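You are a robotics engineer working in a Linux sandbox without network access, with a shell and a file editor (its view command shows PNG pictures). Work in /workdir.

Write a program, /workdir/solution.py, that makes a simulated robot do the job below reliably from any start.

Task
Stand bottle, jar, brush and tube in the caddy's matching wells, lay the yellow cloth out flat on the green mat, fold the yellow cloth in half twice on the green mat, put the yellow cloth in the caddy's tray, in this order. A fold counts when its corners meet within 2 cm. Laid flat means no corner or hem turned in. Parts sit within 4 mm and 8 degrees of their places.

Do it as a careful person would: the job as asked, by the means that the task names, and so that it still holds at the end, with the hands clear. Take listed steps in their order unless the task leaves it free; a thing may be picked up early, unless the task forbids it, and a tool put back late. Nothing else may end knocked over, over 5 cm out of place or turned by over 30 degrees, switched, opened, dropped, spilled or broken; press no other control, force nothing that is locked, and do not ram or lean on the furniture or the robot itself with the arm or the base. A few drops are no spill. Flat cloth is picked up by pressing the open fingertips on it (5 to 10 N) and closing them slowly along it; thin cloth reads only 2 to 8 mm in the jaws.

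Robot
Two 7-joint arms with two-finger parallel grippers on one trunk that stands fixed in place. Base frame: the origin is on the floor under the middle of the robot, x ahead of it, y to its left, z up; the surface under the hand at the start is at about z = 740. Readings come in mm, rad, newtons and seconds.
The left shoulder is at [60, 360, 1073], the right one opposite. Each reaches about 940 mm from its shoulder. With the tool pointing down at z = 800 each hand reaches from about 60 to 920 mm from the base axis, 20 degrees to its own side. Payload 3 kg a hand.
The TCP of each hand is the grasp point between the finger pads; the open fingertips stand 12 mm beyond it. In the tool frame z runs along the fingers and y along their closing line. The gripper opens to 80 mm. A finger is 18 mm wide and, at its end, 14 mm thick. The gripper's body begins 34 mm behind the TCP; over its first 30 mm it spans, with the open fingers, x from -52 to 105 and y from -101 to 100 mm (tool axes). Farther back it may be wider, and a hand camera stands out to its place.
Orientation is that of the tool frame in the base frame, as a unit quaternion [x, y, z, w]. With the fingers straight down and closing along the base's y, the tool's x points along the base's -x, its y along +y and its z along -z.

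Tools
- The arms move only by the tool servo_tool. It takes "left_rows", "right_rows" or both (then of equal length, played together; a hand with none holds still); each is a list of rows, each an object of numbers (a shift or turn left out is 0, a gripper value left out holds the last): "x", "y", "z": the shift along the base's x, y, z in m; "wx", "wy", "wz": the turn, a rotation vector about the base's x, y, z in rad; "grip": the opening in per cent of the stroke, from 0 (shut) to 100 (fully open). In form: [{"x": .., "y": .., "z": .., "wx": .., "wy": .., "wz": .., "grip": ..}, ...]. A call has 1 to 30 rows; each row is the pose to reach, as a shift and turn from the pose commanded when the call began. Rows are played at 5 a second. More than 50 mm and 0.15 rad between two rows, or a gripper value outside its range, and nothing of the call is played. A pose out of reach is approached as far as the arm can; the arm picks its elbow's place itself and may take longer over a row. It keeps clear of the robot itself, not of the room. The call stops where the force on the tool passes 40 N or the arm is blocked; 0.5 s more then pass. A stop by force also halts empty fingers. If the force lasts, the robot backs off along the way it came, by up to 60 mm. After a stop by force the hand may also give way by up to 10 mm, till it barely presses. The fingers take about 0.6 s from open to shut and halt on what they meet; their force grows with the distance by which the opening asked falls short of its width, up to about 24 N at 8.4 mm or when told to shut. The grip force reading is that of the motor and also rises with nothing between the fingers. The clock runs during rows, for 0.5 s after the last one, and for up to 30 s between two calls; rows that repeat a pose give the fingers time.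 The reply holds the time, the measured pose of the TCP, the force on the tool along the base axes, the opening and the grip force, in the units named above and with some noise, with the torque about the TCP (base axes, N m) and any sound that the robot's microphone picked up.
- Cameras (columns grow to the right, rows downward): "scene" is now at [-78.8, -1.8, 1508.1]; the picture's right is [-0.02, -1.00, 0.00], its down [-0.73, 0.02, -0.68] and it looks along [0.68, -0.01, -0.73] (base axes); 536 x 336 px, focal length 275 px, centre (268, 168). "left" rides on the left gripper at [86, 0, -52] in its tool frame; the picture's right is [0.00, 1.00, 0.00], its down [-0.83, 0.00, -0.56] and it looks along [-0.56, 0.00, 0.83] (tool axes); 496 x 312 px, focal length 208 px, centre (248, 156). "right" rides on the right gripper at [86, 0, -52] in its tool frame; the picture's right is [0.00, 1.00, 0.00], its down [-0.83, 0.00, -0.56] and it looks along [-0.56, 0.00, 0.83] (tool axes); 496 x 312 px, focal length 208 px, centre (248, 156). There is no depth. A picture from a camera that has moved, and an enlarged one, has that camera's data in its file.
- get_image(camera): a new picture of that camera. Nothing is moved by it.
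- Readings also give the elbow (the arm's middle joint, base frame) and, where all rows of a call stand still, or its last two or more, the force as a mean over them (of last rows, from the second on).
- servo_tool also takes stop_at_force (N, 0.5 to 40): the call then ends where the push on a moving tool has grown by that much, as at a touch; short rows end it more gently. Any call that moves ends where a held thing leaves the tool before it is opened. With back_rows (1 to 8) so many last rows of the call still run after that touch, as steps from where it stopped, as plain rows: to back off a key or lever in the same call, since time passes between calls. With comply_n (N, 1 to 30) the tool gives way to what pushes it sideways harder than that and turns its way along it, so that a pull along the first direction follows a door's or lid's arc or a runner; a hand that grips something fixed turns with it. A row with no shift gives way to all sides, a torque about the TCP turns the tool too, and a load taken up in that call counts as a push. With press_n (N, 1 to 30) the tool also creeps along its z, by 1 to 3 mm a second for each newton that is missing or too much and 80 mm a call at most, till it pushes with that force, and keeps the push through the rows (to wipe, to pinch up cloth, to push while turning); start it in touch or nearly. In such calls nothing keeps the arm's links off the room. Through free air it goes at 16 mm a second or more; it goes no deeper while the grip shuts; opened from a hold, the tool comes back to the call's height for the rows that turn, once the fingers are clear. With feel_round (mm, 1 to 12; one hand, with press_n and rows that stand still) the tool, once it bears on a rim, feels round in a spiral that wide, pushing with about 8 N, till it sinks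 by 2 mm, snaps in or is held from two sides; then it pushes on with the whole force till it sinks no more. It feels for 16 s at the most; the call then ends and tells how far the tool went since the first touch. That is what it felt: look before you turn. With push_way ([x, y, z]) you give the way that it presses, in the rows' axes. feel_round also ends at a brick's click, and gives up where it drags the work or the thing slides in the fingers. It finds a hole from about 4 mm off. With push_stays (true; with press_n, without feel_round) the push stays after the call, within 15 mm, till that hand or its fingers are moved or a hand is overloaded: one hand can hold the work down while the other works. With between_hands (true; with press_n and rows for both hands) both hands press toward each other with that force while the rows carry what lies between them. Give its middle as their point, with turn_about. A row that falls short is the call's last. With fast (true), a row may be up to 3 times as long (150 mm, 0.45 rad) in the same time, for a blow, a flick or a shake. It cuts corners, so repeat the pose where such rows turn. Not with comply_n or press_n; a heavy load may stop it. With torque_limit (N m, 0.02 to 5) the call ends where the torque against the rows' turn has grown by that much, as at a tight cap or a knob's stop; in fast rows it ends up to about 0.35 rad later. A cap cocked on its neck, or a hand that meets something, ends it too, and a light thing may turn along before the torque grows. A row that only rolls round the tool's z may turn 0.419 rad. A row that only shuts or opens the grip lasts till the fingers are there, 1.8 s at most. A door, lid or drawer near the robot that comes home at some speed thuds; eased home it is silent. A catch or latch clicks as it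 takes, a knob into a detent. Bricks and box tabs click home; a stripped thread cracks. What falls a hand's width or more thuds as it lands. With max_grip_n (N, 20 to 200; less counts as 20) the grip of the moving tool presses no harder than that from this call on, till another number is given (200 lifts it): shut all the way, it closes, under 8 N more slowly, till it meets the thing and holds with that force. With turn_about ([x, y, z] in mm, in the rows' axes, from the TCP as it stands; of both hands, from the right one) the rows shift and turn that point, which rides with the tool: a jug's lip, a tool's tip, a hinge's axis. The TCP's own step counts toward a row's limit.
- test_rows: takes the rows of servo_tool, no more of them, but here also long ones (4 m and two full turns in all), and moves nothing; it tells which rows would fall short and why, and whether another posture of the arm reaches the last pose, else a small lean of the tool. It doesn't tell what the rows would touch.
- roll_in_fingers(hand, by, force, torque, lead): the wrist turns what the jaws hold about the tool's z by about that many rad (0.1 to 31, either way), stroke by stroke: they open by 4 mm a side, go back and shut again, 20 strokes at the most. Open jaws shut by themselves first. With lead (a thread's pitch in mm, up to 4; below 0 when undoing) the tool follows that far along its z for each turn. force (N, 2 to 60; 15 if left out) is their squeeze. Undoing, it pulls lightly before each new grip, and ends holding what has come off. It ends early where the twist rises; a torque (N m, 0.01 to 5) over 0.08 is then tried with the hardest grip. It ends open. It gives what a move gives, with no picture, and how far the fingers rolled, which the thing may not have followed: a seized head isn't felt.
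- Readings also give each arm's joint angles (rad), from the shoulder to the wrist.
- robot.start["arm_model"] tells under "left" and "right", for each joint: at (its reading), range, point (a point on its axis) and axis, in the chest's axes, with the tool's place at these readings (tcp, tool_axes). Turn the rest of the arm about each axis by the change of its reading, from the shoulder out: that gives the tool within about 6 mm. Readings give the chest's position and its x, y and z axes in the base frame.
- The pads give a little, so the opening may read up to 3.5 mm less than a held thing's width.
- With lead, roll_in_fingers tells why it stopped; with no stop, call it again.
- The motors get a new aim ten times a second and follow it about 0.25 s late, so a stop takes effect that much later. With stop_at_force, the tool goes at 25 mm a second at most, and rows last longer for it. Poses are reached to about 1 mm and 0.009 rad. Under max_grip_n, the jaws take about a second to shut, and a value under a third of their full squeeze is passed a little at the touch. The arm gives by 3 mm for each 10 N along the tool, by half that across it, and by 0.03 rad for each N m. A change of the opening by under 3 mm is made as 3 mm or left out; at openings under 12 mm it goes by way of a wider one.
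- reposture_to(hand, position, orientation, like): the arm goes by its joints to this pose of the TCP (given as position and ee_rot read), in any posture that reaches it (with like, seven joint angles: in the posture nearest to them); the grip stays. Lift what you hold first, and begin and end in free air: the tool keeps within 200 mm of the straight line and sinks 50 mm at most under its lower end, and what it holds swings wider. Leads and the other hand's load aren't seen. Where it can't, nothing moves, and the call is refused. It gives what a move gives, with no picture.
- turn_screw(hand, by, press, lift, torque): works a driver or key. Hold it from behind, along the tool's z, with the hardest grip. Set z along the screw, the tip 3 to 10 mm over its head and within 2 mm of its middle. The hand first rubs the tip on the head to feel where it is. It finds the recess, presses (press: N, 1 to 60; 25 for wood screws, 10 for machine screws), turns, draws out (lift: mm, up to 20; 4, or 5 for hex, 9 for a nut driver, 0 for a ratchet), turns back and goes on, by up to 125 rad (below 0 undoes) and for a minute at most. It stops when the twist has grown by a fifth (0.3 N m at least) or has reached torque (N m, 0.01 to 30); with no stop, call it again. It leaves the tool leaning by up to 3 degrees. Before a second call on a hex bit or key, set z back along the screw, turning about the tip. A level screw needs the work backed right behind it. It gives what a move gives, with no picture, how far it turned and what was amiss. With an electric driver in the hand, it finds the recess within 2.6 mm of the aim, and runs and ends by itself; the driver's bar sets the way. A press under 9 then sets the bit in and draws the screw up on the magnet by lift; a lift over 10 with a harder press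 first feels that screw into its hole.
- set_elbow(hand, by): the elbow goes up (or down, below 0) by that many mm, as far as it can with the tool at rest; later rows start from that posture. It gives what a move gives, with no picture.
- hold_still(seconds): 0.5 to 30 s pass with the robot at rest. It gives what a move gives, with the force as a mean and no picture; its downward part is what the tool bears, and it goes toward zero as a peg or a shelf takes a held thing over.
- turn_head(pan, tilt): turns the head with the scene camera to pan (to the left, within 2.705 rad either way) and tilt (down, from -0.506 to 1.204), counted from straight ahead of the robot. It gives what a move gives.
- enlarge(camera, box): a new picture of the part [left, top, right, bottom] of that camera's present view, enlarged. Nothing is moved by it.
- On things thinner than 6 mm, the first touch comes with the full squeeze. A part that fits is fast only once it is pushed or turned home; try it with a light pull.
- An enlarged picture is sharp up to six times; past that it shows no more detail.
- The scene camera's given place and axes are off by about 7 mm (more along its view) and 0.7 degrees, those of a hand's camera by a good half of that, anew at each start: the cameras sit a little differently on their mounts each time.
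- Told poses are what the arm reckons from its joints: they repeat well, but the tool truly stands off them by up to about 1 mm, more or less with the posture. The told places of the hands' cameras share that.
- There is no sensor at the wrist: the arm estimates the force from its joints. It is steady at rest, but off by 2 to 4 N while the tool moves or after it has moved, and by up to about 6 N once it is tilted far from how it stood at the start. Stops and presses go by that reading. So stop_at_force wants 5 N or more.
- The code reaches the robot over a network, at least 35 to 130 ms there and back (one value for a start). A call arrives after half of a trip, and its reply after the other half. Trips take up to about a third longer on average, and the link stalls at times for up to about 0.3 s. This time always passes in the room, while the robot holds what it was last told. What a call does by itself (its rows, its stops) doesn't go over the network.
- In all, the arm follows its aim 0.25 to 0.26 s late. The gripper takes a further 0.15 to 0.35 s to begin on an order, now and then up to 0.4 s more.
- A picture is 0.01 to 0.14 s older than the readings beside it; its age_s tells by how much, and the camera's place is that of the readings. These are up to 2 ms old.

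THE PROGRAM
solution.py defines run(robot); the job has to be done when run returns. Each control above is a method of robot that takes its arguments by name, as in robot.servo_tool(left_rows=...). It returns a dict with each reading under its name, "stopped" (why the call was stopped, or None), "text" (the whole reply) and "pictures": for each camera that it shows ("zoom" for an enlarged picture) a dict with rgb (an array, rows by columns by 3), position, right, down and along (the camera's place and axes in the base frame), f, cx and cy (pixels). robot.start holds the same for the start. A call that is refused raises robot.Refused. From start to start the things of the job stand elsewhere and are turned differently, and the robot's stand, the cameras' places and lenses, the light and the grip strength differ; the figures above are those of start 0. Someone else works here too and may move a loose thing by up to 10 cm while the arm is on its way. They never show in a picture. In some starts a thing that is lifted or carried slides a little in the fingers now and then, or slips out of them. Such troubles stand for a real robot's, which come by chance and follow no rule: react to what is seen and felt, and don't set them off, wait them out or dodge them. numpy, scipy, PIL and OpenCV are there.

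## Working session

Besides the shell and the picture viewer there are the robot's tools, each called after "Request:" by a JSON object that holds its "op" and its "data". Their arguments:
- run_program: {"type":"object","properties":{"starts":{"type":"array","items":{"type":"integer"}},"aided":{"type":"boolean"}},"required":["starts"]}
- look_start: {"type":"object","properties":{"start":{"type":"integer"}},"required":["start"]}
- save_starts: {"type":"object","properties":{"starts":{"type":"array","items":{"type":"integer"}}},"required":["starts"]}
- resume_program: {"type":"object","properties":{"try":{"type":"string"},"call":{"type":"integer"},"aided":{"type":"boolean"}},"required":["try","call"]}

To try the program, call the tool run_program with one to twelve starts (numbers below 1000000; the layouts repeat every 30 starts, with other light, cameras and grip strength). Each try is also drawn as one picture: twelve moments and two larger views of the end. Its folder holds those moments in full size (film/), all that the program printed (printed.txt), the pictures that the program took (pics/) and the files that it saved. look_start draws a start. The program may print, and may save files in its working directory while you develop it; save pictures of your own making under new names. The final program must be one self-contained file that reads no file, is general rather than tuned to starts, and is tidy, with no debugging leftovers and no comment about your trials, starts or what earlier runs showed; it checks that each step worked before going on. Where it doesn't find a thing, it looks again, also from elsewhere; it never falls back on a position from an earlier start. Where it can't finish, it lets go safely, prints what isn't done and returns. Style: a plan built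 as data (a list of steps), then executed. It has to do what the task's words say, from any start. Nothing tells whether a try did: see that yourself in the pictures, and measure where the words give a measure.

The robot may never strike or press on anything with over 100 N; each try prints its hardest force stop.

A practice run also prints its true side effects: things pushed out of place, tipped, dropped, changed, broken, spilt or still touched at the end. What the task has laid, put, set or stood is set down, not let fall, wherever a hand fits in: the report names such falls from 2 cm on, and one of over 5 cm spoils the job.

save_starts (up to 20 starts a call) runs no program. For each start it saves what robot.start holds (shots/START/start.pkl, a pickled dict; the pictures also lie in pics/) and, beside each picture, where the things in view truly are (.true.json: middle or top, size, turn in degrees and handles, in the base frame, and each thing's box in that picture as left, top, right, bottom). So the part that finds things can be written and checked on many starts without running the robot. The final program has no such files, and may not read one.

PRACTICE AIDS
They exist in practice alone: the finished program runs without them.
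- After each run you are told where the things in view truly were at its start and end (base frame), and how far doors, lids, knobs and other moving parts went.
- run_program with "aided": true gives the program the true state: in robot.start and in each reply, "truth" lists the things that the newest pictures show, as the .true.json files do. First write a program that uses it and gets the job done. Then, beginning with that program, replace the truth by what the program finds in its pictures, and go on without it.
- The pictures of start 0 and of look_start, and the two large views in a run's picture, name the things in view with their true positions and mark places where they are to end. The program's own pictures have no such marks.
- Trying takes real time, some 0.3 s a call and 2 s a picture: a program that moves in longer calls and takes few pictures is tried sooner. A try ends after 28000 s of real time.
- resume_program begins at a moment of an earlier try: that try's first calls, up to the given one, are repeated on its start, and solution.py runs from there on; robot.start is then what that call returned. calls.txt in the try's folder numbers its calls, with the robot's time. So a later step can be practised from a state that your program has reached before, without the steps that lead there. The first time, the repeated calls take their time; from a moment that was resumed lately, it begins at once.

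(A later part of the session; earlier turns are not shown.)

```bash
cd /workdir && wc -l src/*.py && cat src/70_fold.py
```

```text
   392 src/10_base.py
   322 src/20_see.py
   396 src/30_items.py
   140 src/40_shape.py
   255 src/50_hold.py
   252 src/60_flat.py
   193 src/70_fold.py
    72 src/90_run.py
  2022 total
# ---------------------------------------------------------------- folding the cloth and putting it away

SLIDE_PRESS, SLIDE_OPENING = 6.0, 60.0

# Ways of the nearer fingertip of each hand, as (v, height, roll, opening). These count from the table's edge.
BEFORE_THE_EDGE = [(-50, 70, 0.2, 70), (-50, 10, 1.0, 70), (-48, -32, 1.0, 70)]
UNDER_THE_HEM = [(-7, -32, 1.0, 70)]
CLOSING = [(-5, 3, 1.0, opening) for opening in (70, 59, 48, 36, 24, 14, 8, 3, 0, 0)]
RAISING = [(-5, 55, 0.6, 0), (-5, 150, 0.25, 0), (22, 143, 0.0, 0)]
LIFTING_OFF = [(-5, 55, 0.6, 0), (15, 110, 0.3, 0), (50, 185, 0.0, 0)]

# These count from where the hem is set down. As the jaws open, the flap that they held is stroked flat.
FORWARDS = [(-45, 52, -0.2, 0), (0, 6, -0.25, 0)]
STROKING_FORWARDS = [(-3, 6, -0.25, 10), (-6, 7, -0.125, 22), (-8, 10, 0, 36), (-8, 17, 0, 46), (-8, 17, 0, 46),
                     (-1, 16, 0, 46), (6, 13, 0, 46), (12, 9, 0, 46), (19, 5, 0, 46)]
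BACKWARDS = [(100, 175, 0.0, 0), (100, 130, 0.0, 0), (50, 60, 0.15, 0), (0, 6, 0.25, 0)]
STROKING_BACKWARDS = [(-7, 5, 0.25, 10), (-16, 6, 0.125, 22), (-24, 10, 0, 30), (-24, 18, 0, 30), (-24, 18, 0, 30),
                      (-31, 17, 0, 30), (-37, 14, 0, 30), (-43, 10, 0, 30)]

# Ways of the cloth's middle over the mat, as (u, v, turn).
STRIP_TURN = [(-138, -70, -0.26), (-138, -58, -0.52), (-140, -48, -0.79), (-145, -42, -1.05), (-152, -38, -1.31),
              (-160, -34, -np.pi / 2)]
PACKET_TURN = [(-160, -85, -0.8), (-160, -100, -np.pi / 2)]


@dataclass(frozen=True)
class Hem:
    """How the hands take a hem at the table's edge, and lay it down."""
    lane: float         # where its middle is along the mat
    overhang: float
    insets: dict        # of the hands from its ends
    leans: dict         # of the hands, apart
    bed: float          # the height of what it is laid on
    short: float        # by how much the fingertips stay short of where it is to lie


SINGLE_HEM = Hem(-147.0, 24.0, {LEFT: 14.0, RIGHT: 14.0}, {LEFT: 0.0, RIGHT: 0.0}, 3.0, 12.0)
DOUBLE_HEM = Hem(-160.0, 26.0, {LEFT: 10.0, RIGHT: 14.0}, {LEFT: 0.21, RIGHT: 0.33}, 8.0, 19.0)
FOURFOLD_HEM = replace(DOUBLE_HEM, overhang=27.0, bed=10.0)
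LEAST_HALF_HEM = 72.0


def facing(hand, frame, u, v, height, lean=0.0):
    """The pose in which the hand faces the other one along the frame's u."""
    yaw = frame.angle + np.pi * (hand == RIGHT)
    return pose(frame.at(u, v, height), yaw, lean, yaw)


def fingertip_way(frames, hem, way, bed=0.0):
    """The poses that lead the inner edge of each nearer fingertip that way through its hand's frame."""
    paths = {hand: [] for hand in HANDS}
    for (v, height, roll, opening), (hand, frame) in product(way, frames.items()):
        upright, rolled = facing(hand, frame, 0, v, bed + height, hem.leans[hand]), Rotation.from_rotvec(roll * frame.u)
        turn = rolled * rotation(upright)
        point = upright[:3] - FINGERTIP * turn.apply(UP) + opening / 2 * rolled.apply(frame.v)
        paths[hand].append(reaching(hand, pose_of(point, turn, upright[5])))
    return paths


def openings_of(way):
    return [opening for *_, opening in way]


class Folding(Spreading):
    """Slides the near hem over the table's edge, takes it there by its faces and lays it where it belongs."""

    def slide(self, frames, stands):
        """Presses the open fingertips on the cloth, each hand at its (u, v, lean), and moves from frame to frame."""
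        def poses(frame, height=None):
            return {hand: reaching(hand, facing(hand, frame, u, v, height or self.arms.height(hand), lean))
                    for hand, (u, v, lean) in stands.items()}

        self.bench.travel(poses(frames[0], 50), dict.fromkeys(stands, SLIDE_OPENING))
        self.arms.move(poses(frames[0], 24), step=8, stop_at_force=15, may_stop=True)
        self.arms.jaws(dict.fromkeys(stands, [SLIDE_OPENING] * 6), press_n=SLIDE_PRESS)
        self.arms.move({hand: [poses(frame)[hand] for frame in frames[1:]] for hand in stands},
                       step=10, gently=True, press_n=SLIDE_PRESS)
        log(" slid", [self.arms.height(h).round(1).item() for h in stands], [self.arms.force(h).tolist() for h in stands])  #D
        self.arms.shift(stands, 40 * UP, step=15)
        snap(self, "slid")  #D

    def turn(self, way, stands):
        """Turns the folded cloth by a quarter, clockwise."""
        mat, (a, b, c, d) = self.bench.mat, self.corners(self.cloth)
        start = middle_between({LEFT: (a + d) / 2, RIGHT: (b + c) / 2})
        self.slide([start, *(Frame(mat.at(u, v), mat.angle + turn) for u, v, turn in way)], stands)

    def turn_strip(self):
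        a, b, _, d = self.corners(self.cloth)
        if apart(a, b) > apart(a, d):
            self.turn(STRIP_TURN, {LEFT: (-98, 0, 0.12), RIGHT: (98, 0, 0.12)})

    def turn_packet(self):
        self.turn(PACKET_TURN, {RIGHT: (0, 0, 0.0)})

    def find_ends(self, hem, ends):
        """From close by: the ends of the near hem, and the v of the table's edge."""
        middle, half = middle_between(ends), max(apart(*ends.values()) / 2, LEAST_HALF_HEM)
        self.bench.travel({hand: reaching(hand, facing(hand, middle, SIDEWAYS[hand] * (half - hem.insets[hand]),
                                                       15, 90, hem.leans[hand])) for hand in HANDS})
        views = {hand: self.cameras.look(hand) for hand in HANDS}
        ends = {hand: Silhouette(views[hand], end, 80, 0.5, hem.bed).corner(-middle.v, SIDEWAYS[hand] * middle.u)
                for hand, end in ends.items()}
        log(" hem", self.bench.mat.local(list(ends.values()))); true_cloth(self.bench.mat, "hem")  #D
        return ends, find_brink(views.values(), self.bench.mat, self.bench.mat_half)

    def take_at_edge(self, hem):
        """Ends with the near hem in both hands. Gives for each of them its frame on the table's edge."""
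        mat, ends = self.bench.mat, dict(zip(HANDS, self.corners(self.cloth)))
        for _ in range(3):
            ends, brink = self.find_ends(hem, ends)
            edge, half = Frame(mat.at(hem.lane, brink), mat.angle), max(apart(*ends.values()) / 2, LEAST_HALF_HEM)
            places = {hand: SIDEWAYS[hand] * (half - hem.insets[hand]) for hand in HANDS}
            self.slide([middle_between(ends), Frame(edge.at(0, -hem.overhang), edge.angle)],
                       {hand: (u, 88, hem.leans[hand]) for hand, u in places.items()})
            frames = {hand: Frame(edge.at(u, 0), edge.angle) for hand, u in places.items()}
            if self.grip(hem, frames):
                return frames
            ends = {hand: edge.at(SIDEWAYS[hand] * half, -hem.overhang) for hand in HANDS}
        raise Setback("the hem could not be gripped")

    def grip(self, hem, frames):
        """Takes the overhanging hem from below and above. Where a hand misses it, both leave it as it lay."""
        way = partial(fingertip_way, frames, hem)
        self.arms.move(way(BEFORE_THE_EDGE), step=25, opening=dict.fromkeys(HANDS, openings_of(CLOSING)[0]))
        self.arms.move(way(UNDER_THE_HEM), step=12, stop_at_force=15)
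        self.arms.move(way(CLOSING[:1]), step=8)
        self.arms.perform(way(CLOSING[1:]), openings_of(CLOSING[1:]))
        for force in (20, 200):
            self.arms.jaws(dict.fromkeys(HANDS, 0), max_grip_n=force)
        snap(self, "shut", HANDS)  #D
        if all(map(self.arms.holds, HANDS)):
            self.held = {hand: Pinch(frame.origin, -frame.v, 0.0, self.arms.yaw[hand]) for hand, frame in frames.items()}
            return True
        self.arms.perform(way(CLOSING[::-1]), openings_of(CLOSING[::-1]))
        self.arms.move(way(UNDER_THE_HEM + BEFORE_THE_EDGE[::-1]), step=15)
        return False

    def lay_down(self, hem, frames, lowering, stroking):
        way = partial(fingertip_way, frames, hem, bed=hem.bed)
        self.arms.move(way(lowering), step=12, gently=True)
        snap(self, "down", HANDS)  #D
        self.check_hold()
        self.arms.perform(way(stroking), openings_of(stroking))
        self.held = {}
        self.arms.jaws(dict.fromkeys(HANDS, openings_of(stroking)[-1:] * 6), press_n=SLIDE_PRESS)
        self.arms.shift(HANDS, 45 * UP, step=15)
        snap(self, "folded", HANDS)  #D

    def fold(self, hem):
        """Lifts the near hem, looks where the far corners have come to lie, and lays it on them."""
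        self.throws, self.last = MOST_THROWS, None
        frames, far = self.take_at_edge(hem), {}
        self.arms.move(fingertip_way(frames, hem, RAISING), step=15, gently=True)
        self.check_hold()
        for hand, frame in frames.items():
            cloth = Silhouette(self.cameras.look(hand), frame.at(0, 175), 110, 0.5, hem.bed)
            far[hand] = frame.local(cloth.corner(frame.v, SIDEWAYS[hand] * frame.u))
            log(" far", hand, self.bench.mat.local(frame.at(*far[hand]))); true_cloth(self.bench.mat, "apex")  #D
        aside = np.mean([far[hand][0] - SIDEWAYS[hand] * hem.insets[hand] for hand in HANDS])
        aims = {hand: Frame(frame.at(aside, far[hand][1] - hem.short), frame.angle) for hand, frame in frames.items()}
        self.lay_down(hem, aims, FORWARDS, STROKING_FORWARDS)

    def put_away(self):
        """Carries the packet by its open side, so that its layers stay together, and lays it in the tray."""
        self.bench.survey_caddy()
        self.bench.park(LEFT)
        tray, frames = self.bench.caddy, self.take_at_edge(FOURFOLD_HEM)
        self.arms.move(fingertip_way(frames, FOURFOLD_HEM, LIFTING_OFF), step=15, gently=True)
        self.check_hold()
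        snap(self, "apex")  #D
        half = apart(*(frame.origin for frame in frames.values())) / 2
        aims = {hand: Frame(tray.at(SIDEWAYS[hand] * half, -43), tray.angle) for hand in HANDS}
        self.lay_down(FOURFOLD_HEM, aims, BACKWARDS, STROKING_BACKWARDS)

    def check_half(self):
        self.expect(SIDE, SIDE / 2, 24)

    def check_quarter(self):
        self.expect(SIDE / 2, SIDE / 2, 28)

    def check_put_away(self):
        tray = self.bench.caddy
        self.bench.park(*HANDS)
        self.bench.travel({LEFT: pose(tray.at(0, -20, 240), tray.angle + np.pi / 2)})
        rough = Silhouette(self.cameras.look(LEFT), tray.origin, 300, height=FLOOR + 4)
        margins = rough.outline + 30 * unit(rough.outline - rough.middle)
        self.cloth = Silhouette(self.cameras.look(LEFT, margins), rough.middle, 300, height=FLOOR + 4)
        true_cloth(tray, "intray"); shape(self); log(" tray", tray.local(self.cloth.outline).min(0), tray.local(self.cloth.outline).max(0))  #D
        if np.abs(tray.local(self.cloth.outline)).max() > TRAY_HALF:
            raise Setback("the cloth does not lie within the tray")
```

```bash
cd /workdir && cat src/90_run.py && cat dev/x_fold.py dev/x_cloth.py dev/dbg.py dev/build.sh
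```

```text
# ---------------------------------------------------------------- the plan

TIME_LIMIT = 3000.0


@dataclass
class Step:
    """Both act and check raise a Setback where something is amiss."""
    name: str
    act: Callable
    check: Callable
    tries: int
    builds_on_last: bool = False


def make_plan(bench, stowing, folding):
    return [
        Step("find the mat, the caddy and the items", bench.look_round, bench.survey_caddy, 4),
        *[Step(f"stand the {item.name} in its well", partial(stowing.stand, item), partial(stowing.check, item),
               tries=12, builds_on_last=item is not ITEMS[0]) for item in ITEMS],
        Step("find the cloth", bench.survey_mat, folding.survey, 3),
        Step("lay the cloth out flat on the mat", folding.lay_out, folding.check_flat, 120),
        Step("fold the cloth in half", partial(folding.fold, SINGLE_HEM), folding.check_half, 40, builds_on_last=True),
        Step("turn the strip", folding.turn_strip, folding.check_half, 40, builds_on_last=True),
        Step("fold the cloth in half again", partial(folding.fold, DOUBLE_HEM), folding.check_quarter, 40, builds_on_last=True),
        Step("turn the packet", folding.turn_packet, folding.check_quarter, 40, builds_on_last=True),
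        Step("put the cloth in the tray", folding.put_away, folding.check_put_away, 6, builds_on_last=True),
        Step("leave all items in their wells", stowing.restore, partial(stowing.check, ITEMS[-1]), 6),
    ]


def succeeds(robot, name, *actions):
    try:
        for action in actions:
            action()
    except (Setback, robot.Refused) as trouble:
        setback(name, trouble)  #D
        return False
    return True


def execute(robot, plan, arms, recover):
    """Works through the plan. After a setback it goes back to the last step whose result is still there."""
    index = 0
    while index < len(plan) and plan[index].tries > 0 and arms.readings["time"] < TIME_LIMIT:
        step = plan[index]
        step.tries -= 1
        if succeeds(robot, step.name, step.act):
            if succeeds(robot, step.name, step.check):
                done(step.name, arms)  #D
                index += 1
                continue
        else:
            succeeds(robot, "let go", recover)
            if not step.builds_on_last and succeeds(robot, step.name, step.check):
                index += 1
                continue
        while plan[index].builds_on_last and not succeeds(robot, plan[index - 1].name, plan[index - 1].check):
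            index -= 1
    return plan[index:]


def run(robot):
    robot = prepare(robot)  #D
    bench = Bench(robot)
    stowing, folding = Stowing(bench), Folding(bench)
    plan = make_plan(bench, stowing, folding)
    plan = trimmed(plan, bench, folding)  #D
    left_over = execute(robot, plan, bench.arms, folding.let_go)
    succeeds(robot, "let go", folding.let_go)
    left_over = left_over[:1]  #D
    print("Not done: " + "; ".join(step.name for step in left_over) if left_over else "All is done.")
TIME_LIMIT=1000; FROM='fold the cloth in half'
TIME_LIMIT=1100; LOOPS=3; ITEMS_TOO=True
import pickle, os, sys
LOG=open('log.txt','w'); SHOTS=[]; DBG={'truth':None,'n':0}
def log(*a): print(*[np.round(x,1).tolist() if isinstance(x,np.ndarray) else round(float(x),2) if isinstance(x,(float,np.floating)) else x for x in a],file=LOG,flush=True)
CALLS=open('trace.txt','w')
def trace(arms,rows,options):
    R=arms.readings
    print(R['time'],len(next(iter(rows.values()))),options or '',*[f"{h[0]} {R[h+'_position']} F{R[h+'_wrist_force']} w{R[h+'_gripper_width']} g{R[h+'_grip_force']}" for h in rows],R['stopped'] or '',file=CALLS,flush=True)
    if R['stopped']: log('STOP',R['time'],R['stopped'][:90])
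    elif 'short' in R['text']: log('TEXT',R['time'],[l for l in R['text'].splitlines() if 'short' in l][0][:250])
def keep(arms,camera,view):
    DBG['n']+=1; os.makedirs('views',exist_ok=True)
    pickle.dump(dict(rgb=view.rgb.astype(np.uint8),hidden=view.hidden>0,position=view.position,right=view.axes[0],down=view.axes[1],along=view.axes[2],f=view.focal,cx=view.centre[0],cy=view.centre[1],white=view.white,cam=camera,truth=DBG['truth'],
        state={k:v for k,v in arms.readings.items() if k not in('pictures','text','arm_model')}),open('views/%03d.pkl'%DBG['n'],'wb'))
class Spy:
    def __init__(s,r): s._r=r; s.start=r.start; s.Refused=r.Refused; DBG['truth']=r.start.get('truth')
    def __getattr__(s,k):
        f=getattr(s._r,k)
        def g(**a):
            rep=f(**a)
            if k in('get_image','enlarge'): DBG['truth']=rep.get('truth')
            return rep
        return g
def true(name):
    t=_true(name)
    return t if t is None or 'cloth' in name or 'tray' in name else {k:t[k] for k in('centre','tilt','yaw')}
def _true(name):
    for t in DBG['truth'] or []:
        if name in t['name']: return t
def true_cloth(mat,tag=''):
    t=true('yellow cloth')
    if t: c=np.array(t['own_corners']); log('  TRUE',tag,'#%d'%DBG['n'],np.c_[mat.local(c),c[:,2]-740].round().astype(int).tolist(),t['lies_open'],t['top_z']-740); return c
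def save(name,im): cv2.imwrite(name+'.png',np.clip(im,0,255).astype(np.uint8)[...,::-1] if im.ndim==3 else np.clip(im,0,255).astype(np.uint8))
import traceback
def meet(tc):
    d=np.linalg.norm(tc[:,None]-tc[None],axis=2); return np.sort([d[i,j] for i in range(4) for j in range(i)]).round()
def shape(f):
    m=f.bench.mat; t=true('yellow cloth'); tc=np.array(t['own_corners']) if t else None
    try: c=f.cloth.quadrilateral()
    except Setback: log(' shape none',round(f.cloth.area/100)); return
    c=np.roll(c,-np.argmin(c@(m.u+m.v)),0)
    off=np.linalg.norm(c[:,None,:2]-tc[None,:,:2],axis=2).min(1) if t else np.zeros(0)
    log(' shape',m.local(c).round(),'sides',np.linalg.norm(c-np.roll(c,-1,0),axis=1).round(),'stray',round(f.cloth.strays(c)),'gaps',f.cloth.gaps(c).round(),'trueoff',off.round(),'meet',meet(tc) if t else [],'area',round(f.cloth.area/100))
def setback(name,e):
    log('SETBACK',DBG['bench'].arms.readings['time'],name[:22],':',str(e)[:70],[fr.name for fr in traceback.extract_tb(sys.exc_info()[2])][1:4])
def done(name,arms): log('DONE',arms.readings['time'],name)
def prepare(robot):
    DBG['sid']=start_id(robot); globals().update(VARIANT(DBG['sid'])); log('VARIANT',DBG['sid'],VARIANT(DBG['sid'])); return Spy(robot)
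def trimmed(plan,bench,folding):
    DBG['bench']=bench
    return [s for s in plan if (ITEMS_TOO or 'well' not in s.name) and (CLOTH_TOO or 'cloth' not in s.name)]
def swing_test(f,samples):
    if not SWING or DBG.get('swung'): return
    DBG['swung']=1; f.arms.follow({h:p[:3] for h,p in samples.items()},fast=True); log('SWING t0',f.arms.readings['time'])
    for k in range(10):
        r=f.arms.robot.get_image(camera='scene'); t=true('yellow cloth')
        if t: c=np.array(t['own_corners']); c=c[np.argsort(c[:,2])[:2]]; log('SWING',r.get('time'),f.bench.mat.local(c)[:,1].round(),(c[:,2]-740).round())
    f.arms.move({h:p[0] for h,p in samples.items()},step=15,gently=True); f.arms.rest(3.0)
SWING=False; ITEMS_TOO=True; CLOTH_TOO=True
def VARIANT(s): return {}
def shake_test(f,lane,span): pass
SKIP=()
def trimmed(plan,bench,folding):
    DBG['bench']=bench
    for s in plan:
        if any(s.name.startswith(k) if k[-1]!='$' else s.name==k[:-1] for k in SKIP):
            def once(s=s,act=s.act): s.act=act
            s.act=once
    return [s for s in plan if (ITEMS_TOO or 'well' not in s.name) and (CLOTH_TOO or 'cloth' not in s.name)]
FROM=None; TRIES=1
def trimmed(plan,bench,folding):
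    DBG['bench']=bench
    if FROM:
        i=[s.name for s in plan].index(FROM); rest=[replace(s,tries=TRIES,builds_on_last=False) for s in plan[i:-1]]
        return [plan[0],plan[5]]+rest
    return [s for s in plan if (ITEMS_TOO or 'well' not in s.name) and (CLOTH_TOO or 'cloth' not in s.name)]
def close_ups(f,hand,k):
    c=f.corners(f.cloth)[k]; f.cameras.look(hand,circle(c,45)); true_cloth(f.bench.mat,'closeup')
LOOPS=0
_trimmed=trimmed
def trimmed(plan,bench,folding):
    p=_trimmed(plan,bench,folding)
    return p+[replace(s) for k in range(LOOPS) for s in plan[5:12]]
ORACLE=(13.5,22)
def oracle(f,stage):
    t=true('yellow cloth'); tc=np.array(t['own_corners']) if t else np.zeros((4,3)); m=meet(tc); n0=DBG['n']
    fr=f.bench.mat if stage<3 else Frame(f.bench.caddy.origin,f.bench.caddy.angle+np.pi/2); hand=RIGHT if stage<3 else LEFT
    key=tuple(tc.round().ravel())
    if DBG.get('key')!=key:
        DBG['key']=key
        q=f.cloth.quadrilateral(); q=np.roll(q,-np.argmin(q@(fr.u+fr.v)),0)
        for k,su in ((0,-1),(1,1)):
            out=unit(su*fr.u-fr.v)
            with suppress(Setback):
                f.bench.travel({hand:reaching(hand,pose(level(q[k],TABLE+(115 if stage<3 else 140))+(55 if stage<3 else 40)*out,yaw_choices(hand,q[k],heading(-out))[0]))})
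                f.cameras.look(hand,circle(q[k]-12*out,42))
        log('CHECK',stage,n0,DBG['n'],m)
    if stage==1 and m[1]>ORACLE[0] or stage==2 and m[-1]>ORACLE[1]: raise Setback('oracle')
def snap(f,tag,cams=()):
    n0=DBG['n']+1
    for c in cams or ['scene']: f.cameras.look(c)
    true_cloth(f.bench.mat,tag); log(' snap',tag,'#%d'%n0,f.arms.readings['time'],'w',*[f.arms.width(h) for h in HANDS],'g',*[f.arms.squeeze(h) for h in HANDS])
#!/bin/bash
# dev/build.sh [extra.py]: dev build (with logging);  dev/build.sh final : clean build
cd /workdir
if [ "$1" = final ]; then cat src/*.py | grep -v '#D$' > solution.py
else cat src/*.py dev/dbg.py dev/ids.py "$@" > solution.py; fi
python -m py_compile solution.py
```

```bash
cd /workdir && cat src/10_base.py
```

```text
"""Stands four things in a caddy's wells, then spreads a cloth on a mat, folds it twice and lays it in the tray.

Lengths are in mm and angles in rad, in the base frame. A pose is (x, y, z, lean x, lean y, yaw): the fingers
point down, are turned by the yaw (0: closing along y, camera towards the robot) and then lean that way.
"""
from contextlib import suppress
from dataclasses import dataclass, replace
from functools import cached_property, partial
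from itertools import islice, product
from typing import Callable

import cv2
import numpy as np
from scipy import ndimage, optimize
from scipy.spatial.transform import Rotation

LEFT, RIGHT = "left", "right"
HANDS = (LEFT, RIGHT)
OTHER = {LEFT: RIGHT, RIGHT: LEFT}
UP = np.array([0.0, 0.0, 1.0])
TABLE = 740.0
FINGERTIP = 12.0
STROKE = 80.0
SHOULDER = {LEFT: np.array([60.0, 360.0, 1073.0]), RIGHT: np.array([60.0, -360.0, 1073.0])}
PARKING = {LEFT: (445.0, 420.0, 1050.0), RIGHT: (480.0, -450.0, 1050.0)}
YAW_RANGE = {LEFT: (-3.45, 1.9), RIGHT: (-1.9, 3.45)}
FINGERS_DOWN = Rotation.from_quat([0, 1, 0, 0])


class Setback(Exception):
    """A step went otherwise than meant; it may be tried again."""


# ---------------------------------------------------------------- geometry

def unit(vector):
    return np.asarray(vector, float) / (np.linalg.norm(vector, axis=-1, keepdims=True) + 1e-9)


def heading(vector):
    return float(np.arctan2(vector[1], vector[0]))


def towards(angle):
    return np.array([np.cos(angle), np.sin(angle), 0.0])


def wrapped(angle):
    return (angle + np.pi) % (2 * np.pi) - np.pi


def level(point, z):
    return np.array([point[0], point[1], z], float)


def apart(a, b):
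    """The distance of two points as seen from above."""
    return float(np.hypot(a[0] - b[0], a[1] - b[1]))


def pose(point, yaw, lean=0.0, lean_heading=0.0):
    return np.r_[point, lean * towards(lean_heading)[:2], yaw]


def shifted(p, shift):
    return np.r_[p[:3] + shift, p[3:]]


def rotation(p):
    return Rotation.from_rotvec([p[4], -p[3], 0]) * Rotation.from_euler("z", p[5]) * FINGERS_DOWN


def pose_of(point, turn, yaw):
    """The pose with that rotation, and with a yaw near the given one."""
    axis = turn.apply(UP)
    p = pose(point, 0.0, np.arccos(np.clip(-axis[2], -1, 1)), heading(axis))
    p[5] = yaw + wrapped((turn.inv() * rotation(p)).as_rotvec()[2] - yaw)
    return p


def bearing(hand, point):
    return heading(np.asarray(point)[:2] - SHOULDER[hand][:2])


def within_reach(hand, p, spare=19.0):
    """The wrist lies 207 mm behind the TCP and 88 mm to its side, at most 719 mm from the shoulder."""
    axis = rotation(p).apply(UP)
    arm = p[:3] - 207 * axis - SHOULDER[hand]
    along = arm @ axis
    return np.hypot(np.linalg.norm(arm - along * axis) - 88, along) < 719 - spare


def reaching(hand, p):
    """The pose, with the fingers leant away from the shoulder as little as the arm needs to get there."""
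    for lean in np.arange(0, 1.2, 0.03):
        leant = p + pose(np.zeros(3), 0.0, lean, bearing(hand, p))
        if within_reach(hand, leant):
            return leant
    raise Setback(f"a place is beyond the reach of the {hand} hand")


def yaw_choices(hand, point, yaw, period=2 * np.pi):
    """The turns that equal the yaw up to the period and that the wrist can make at this point."""
    low, high = bearing(hand, point) + np.array(YAW_RANGE[hand])
    return [y for y in yaw + period * np.arange(-5, 6) if low <= y <= high]


@dataclass
class Frame:
    """A level frame: u runs along its heading, v to the left of that, heights count from the table."""
    origin: np.ndarray
    angle: float

    @property
    def u(self):
        return towards(self.angle)

    @property
    def v(self):
        return towards(self.angle + np.pi / 2)

    def at(self, u, v, height=0.0):
        u, v, height = (np.asarray(a, float)[..., None] for a in (u, v, height))
        return level(self.origin, TABLE) + u * self.u + v * self.v + height * UP

    def local(self, point):
        offset = np.asarray(point)[..., :2] - self.origin[:2]
        return np.stack([offset @ self.u[:2], offset @ self.v[:2]], -1)


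# ---------------------------------------------------------------- arms

class Arms:
    """Moves the hands along paths of poses and keeps the newest readings."""

    def __init__(self, robot):
        self.robot = robot
        self.readings = robot.start
        self.yaw = {hand: 0.0 for hand in HANDS}
        self.grip_limit = 200

    def position(self, hand):
        return np.array(self.readings[f"{hand}_position"], float)

    def rotation(self, hand):
        return Rotation.from_quat(self.readings[f"{hand}_ee_rot"])

    def width(self, hand):
        return self.readings[f"{hand}_gripper_width"]

    def squeeze(self, hand):
        return self.readings[f"{hand}_grip_force"]

    def force(self, hand):
        return np.array(self.readings[f"{hand}_wrist_force"], float)

    def height(self, hand):
        return self.position(hand)[2] - TABLE

    def span(self):
        return apart(*map(self.position, HANDS))

    def holds(self, hand):
        return self.width(hand) > 0.7 and self.squeeze(hand) > 2

    def pose(self, hand):
        return pose_of(self.position(hand), self.rotation(hand), self.yaw[hand])

    def play(self, rows, **options):
        """One call of servo_tool; gives the reason of a stop, or None."""
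        self.readings = self.robot.servo_tool(**{f"{hand}_rows": r for hand, r in rows.items()}, **options)
        trace(self, rows, options)  #D
        return self.readings["stopped"]

    def jaws(self, openings, **options):
        """Goes through the openings (mm; one or a list for each hand) without moving the arms."""
        return self.play({hand: [{"grip": float(100 * w / STROKE)} for w in np.atleast_1d(widths)]
                          for hand, widths in openings.items()}, **options)

    def rest(self, seconds):
        self.readings = self.robot.hold_still(seconds=seconds)

    def is_twisted(self, hand):
        """Whether the upper arm or the forearm has rolled far from the plain posture."""
        angles = self.readings[f"{hand}_joint angles"]
        return abs(angles[2]) > 0.45 or abs(angles[4]) > 1.5

    def reposture(self, hand, p):
        """Takes an arm to a pose by its joints, in the plain posture if there is one. Only in free air."""
        plain = [bearing(hand, p), 0.0, 0.0, 2.1, 0.0, 1.0, float(bearing(hand, p) - p[5])]
        with suppress(self.robot.Refused):
            self.readings = self.robot.reposture_to(hand=hand, position=p[:3].tolist(),
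                                                    orientation=rotation(p).as_quat().tolist(), like=plain)
            self.yaw[hand] = p[5]
        log(" unwound", hand, self.readings["time"], np.array(self.readings[f"{hand}_joint angles"]))  #D

    def unwind(self, hand):
        if self.is_twisted(hand):
            self.reposture(hand, self.pose(hand))

    def move(self, paths, step=45.0, gently=False, dwell=0, opening=None, may_stop=False, **options):
        """Leads each hand through its poses, by at most step mm a row. Gives the reason of a stop, or None."""
        ways = {hand: np.vstack([self.pose(hand), np.atleast_2d(path)]) for hand, path in paths.items()}
        costs = np.max([[self._rows_needed(a, b, step) for a, b in zip(way, way[1:])] for way in ways.values()], 0)
        marks = np.r_[0, np.cumsum(costs)]
        count = int(np.ceil(marks[-1])) + (3 if gently else 0)
        speeds = np.minimum(np.minimum(np.arange(count) + 1, count - np.arange(count)), 4 if gently else 1)
        times = marks[-1] * np.r_[0, np.cumsum(speeds) / speeds.sum(), [1] * dwell]
        samples = {hand: np.stack([np.interp(times, marks, column) for column in way.T], 1)
                   for hand, way in ways.items()}
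        return self.follow(samples, opening, may_stop, **options)

    def follow(self, samples, opening=None, may_stop=False, **options):
        """Plays one row for each pose but the first, which is where the hand stands."""
        for first in range(0, max(map(len, samples.values())) - 1, 30):
            parts = {hand: np.array(poses[first:first + 31]) for hand, poses in samples.items()}
            stop = self.play({hand: [self._row(poses[0], p, (opening or {}).get(hand)) for p in poses[1:]]
                              for hand, poses in parts.items()}, **options)
            for hand, poses in parts.items():
                self._follow_yaw(hand, poses)
            if stop and may_stop:
                return stop
            if stop or not all(self._is_at(hand, poses[-1]) for hand, poses in parts.items()):
                raise Setback(stop or "an arm fell short of its aim")
        return None

    def perform(self, paths, openings):
        """Plays one row for each pose, with the opening that belongs to it."""
        stop = self.play({hand: [self._row(self.pose(hand), p, opening) for p, opening in zip(path, openings)]
                          for hand, path in paths.items()})
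        if stop:
            raise Setback(stop)

    def shift(self, hands, shift, **options):
        return self.move({hand: shifted(self.pose(hand), shift) for hand in hands}, **options)

    def _is_at(self, hand, p):
        turn = (self.rotation(hand) * rotation(p).inv()).magnitude()
        return np.linalg.norm(self.position(hand) - p[:3]) < 12 and turn < 0.1

    def _follow_yaw(self, hand, poses):
        misfits = [np.linalg.norm(p[:3] - self.position(hand))
                   + 300 * (self.rotation(hand) * rotation(p).inv()).magnitude() for p in poses]
        self.yaw[hand] = poses[int(np.argmin(misfits)), 5]

    @staticmethod
    def _rows_needed(a, b, step):
        turn = 20 * max((rotation(p + (b - a) / 20) * rotation(p).inv()).magnitude() for p in (a, (a + b) / 2, b))
        return max(np.linalg.norm(b[:3] - a[:3]) / step, turn / 0.14, 1e-3)

    @staticmethod
    def _row(start, p, opening):
        change = np.r_[(p[:3] - start[:3]) / 1000, (rotation(p) * rotation(start).inv()).as_rotvec()]
        row = dict(zip(("x", "y", "z", "wx", "wy", "wz"), map(float, change)))
        if opening is not None:
            row["grip"] = float(100 * opening / STROKE)
        return row


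# ---------------------------------------------------------------- pictures

class View:
    """A picture with its camera."""

    def __init__(self, picture, shift=0.0, white=None):
        self.rgb = np.asarray(picture["rgb"], np.float32)
        self.white = self._brightest_tone() if white is None else white
        self.position = np.array(picture["position"], float) + shift
        self.axes = np.array([picture["right"], picture["down"], picture["along"]], float)
        self.focal = picture["f"]
        self.centre = np.array([picture["cx"], picture["cy"]], float)
        self.hidden = np.zeros(self.rgb.shape[:2], np.float32)

    def _brightest_tone(self):
        light = self.rgb.sum(2)
        low, high = np.percentile(light, [85, 97])
        return np.median(self.rgb[(light >= low) & (light <= high)], 0)

    @cached_property
    def tones(self):
        """Logarithms, against white, of each pixel's lightness, of red over green and of blue over green."""
        r, g, b = np.moveaxis(np.log((cv2.GaussianBlur(self.rgb, (0, 0), 0.6) + 6) / (self.white + 6)), -1, 0)
        return np.dstack([(r + g + b) / 3, r - g, b - g]).astype(np.float32)

    def likeness(self, tone):
        """How well each pixel fits a tone, from 0 to 1."""
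        shaded, lit, spread = np.array(tone, np.float32)
        offset, way = (self.tones - shaded) / spread, (lit - shaded) / spread
        nearest = np.clip(offset @ way / (way @ way), 0, 1)[..., None] * way
        return np.exp(-0.5 * ((offset - nearest) ** 2).sum(2))

    def project(self, points):
        seen = (np.asarray(points, float) - self.position) @ self.axes.T
        return self.centre + self.focal * seen[..., :2] / np.maximum(seen[..., 2:], 1.0)

    def rays(self, pixels):
        slopes = (np.asarray(pixels, float) - self.centre) / self.focal
        return np.concatenate([slopes, np.ones_like(slopes[..., :1])], -1) @ self.axes

    def on_level(self, pixels, z):
        rays = self.rays(pixels)
        return self.position + rays * (z - self.position[2]) / rays[..., 2:]

    def sample(self, image, points, outside=0.0):
        """The image's values where a grid of points shows in it."""
        pixels = (self.project(points) - 0.5).astype(np.float32)
        return cv2.remap(image, pixels[..., 0], pixels[..., 1], cv2.INTER_LINEAR, borderValue=(outside,) * 4)

    def hide(self, points):
        """Marks what lies behind the hull of the points as not shown."""
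        if ((points - self.position) @ self.axes[2]).min() > 20:
            cv2.fillConvexPoly(self.hidden, cv2.convexHull(self.project(points).astype(np.int32)), 1.0)

    def shows(self, points):
        return self.sample(self.hidden, points, outside=1.0) < 0.01


class Grid:
    """A square raster in a level frame, for pictures that are redrawn as seen from straight above."""

    def __init__(self, frame, half, cell):
        self.frame, self.cell = frame, cell
        self.steps = np.arange(-half, half + cell / 2, cell)

    def points(self, height):
        return self.frame.at(*np.meshgrid(self.steps, self.steps), height)

    def place(self, column_row, height=0.0):
        u, v = np.moveaxis(self.steps[0] + self.cell * np.asarray(column_row, float), -1, 0)
        return self.frame.at(u, v, height)


class Cameras:
    """Takes pictures, and corrects each hand camera's place by where it sees the finger pads."""

    PADS_APART = 94.0
    PADS_MIDDLE = np.array([-2.6, 0.2, 3.6])

    def __init__(self, arms):
        self.arms = arms
        self.error = {hand: np.zeros(3) for hand in HANDS}
        self.white = {}

    def look(self, camera, around=None):
        """A picture; enlarged to the given points, if there are any."""
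        shift = self.arms.rotation(camera).apply(self.error[camera]) if camera in HANDS else 0.0
        view = View(self.arms.robot.get_image(camera=camera)["pictures"][camera], shift, self.white.get(camera))
        if around is not None:
            pixels, size = view.project(around), view.rgb.shape[1::-1]
            box = np.r_[np.clip(pixels.min(0), 0, np.subtract(size, 20)), np.clip(pixels.max(0), 20, size)]
            reply = self.arms.robot.enlarge(camera=camera, box=[int(b) for b in box])
            view = View(reply["pictures"]["zoom"], shift, view.white)
        for hand in HANDS:
            self._hide_fingers(view, hand)
        keep(self.arms, camera, view)  #D
        return view

    def calibrate(self, hand):
        """The jaws have to be open, before a ground that is lighter than the pads, with the table in view."""
        self.error[hand] = np.zeros(3)
        self.white.pop(hand, None)
        view = self.look(hand)
        light = cv2.GaussianBlur(view.rgb.max(2), (0, 0), 0.7)
        middles, areas = [], []
        for left, right in ((95, 200), (296, 400)):
            part = light[190:305, left:right]
            dark = ndimage.binary_opening(part < 1.3 * np.percentile(part, 5) + 22, np.ones((3, 3)))
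            rows, columns = np.nonzero(largest_patch(dark))
            middles.append([columns.mean() + left + 0.5, rows.mean() + 190.5])
            areas.append(len(rows))
        rays = view.rays(middles)
        seen = view.position + rays.mean(0) * self.PADS_APART / np.linalg.norm(rays[0] - rays[1])
        error = self.PADS_MIDDLE - self.arms.rotation(hand).inv().apply(seen - self.arms.position(hand))
        shapes = np.array(areas) / (middles[1][0] - middles[0][0]) ** 2
        log("error", hand, error, shapes * 1000)  #D
        if np.linalg.norm(error) > 22 or shapes.min() < 0.034 or shapes.max() > 0.05:
            raise Setback(f"the {hand} camera does not show the finger pads clearly")
        self.error[hand], self.white[hand] = error, view.white

    def _hide_fingers(self, view, hand):
        gap = self.arms.width(hand) / 2
        for side in (-1, 1):
            tip = [(x, side * (gap + y), FINGERTIP + 2) for x in (-11, 11) for y in (-2, 17)]
            root = [(x, side * (gap + y), -30) for x in (-20, 24) for y in (-2, 40)]
            view.hide(self.arms.position(hand) + self.arms.rotation(hand).apply(tip + root))


def largest_patch(mask):
    labels, count = ndimage.label(mask)
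    return labels == 1 + np.argmax(np.bincount(labels.ravel(), minlength=2)[1:]) if count else mask
```

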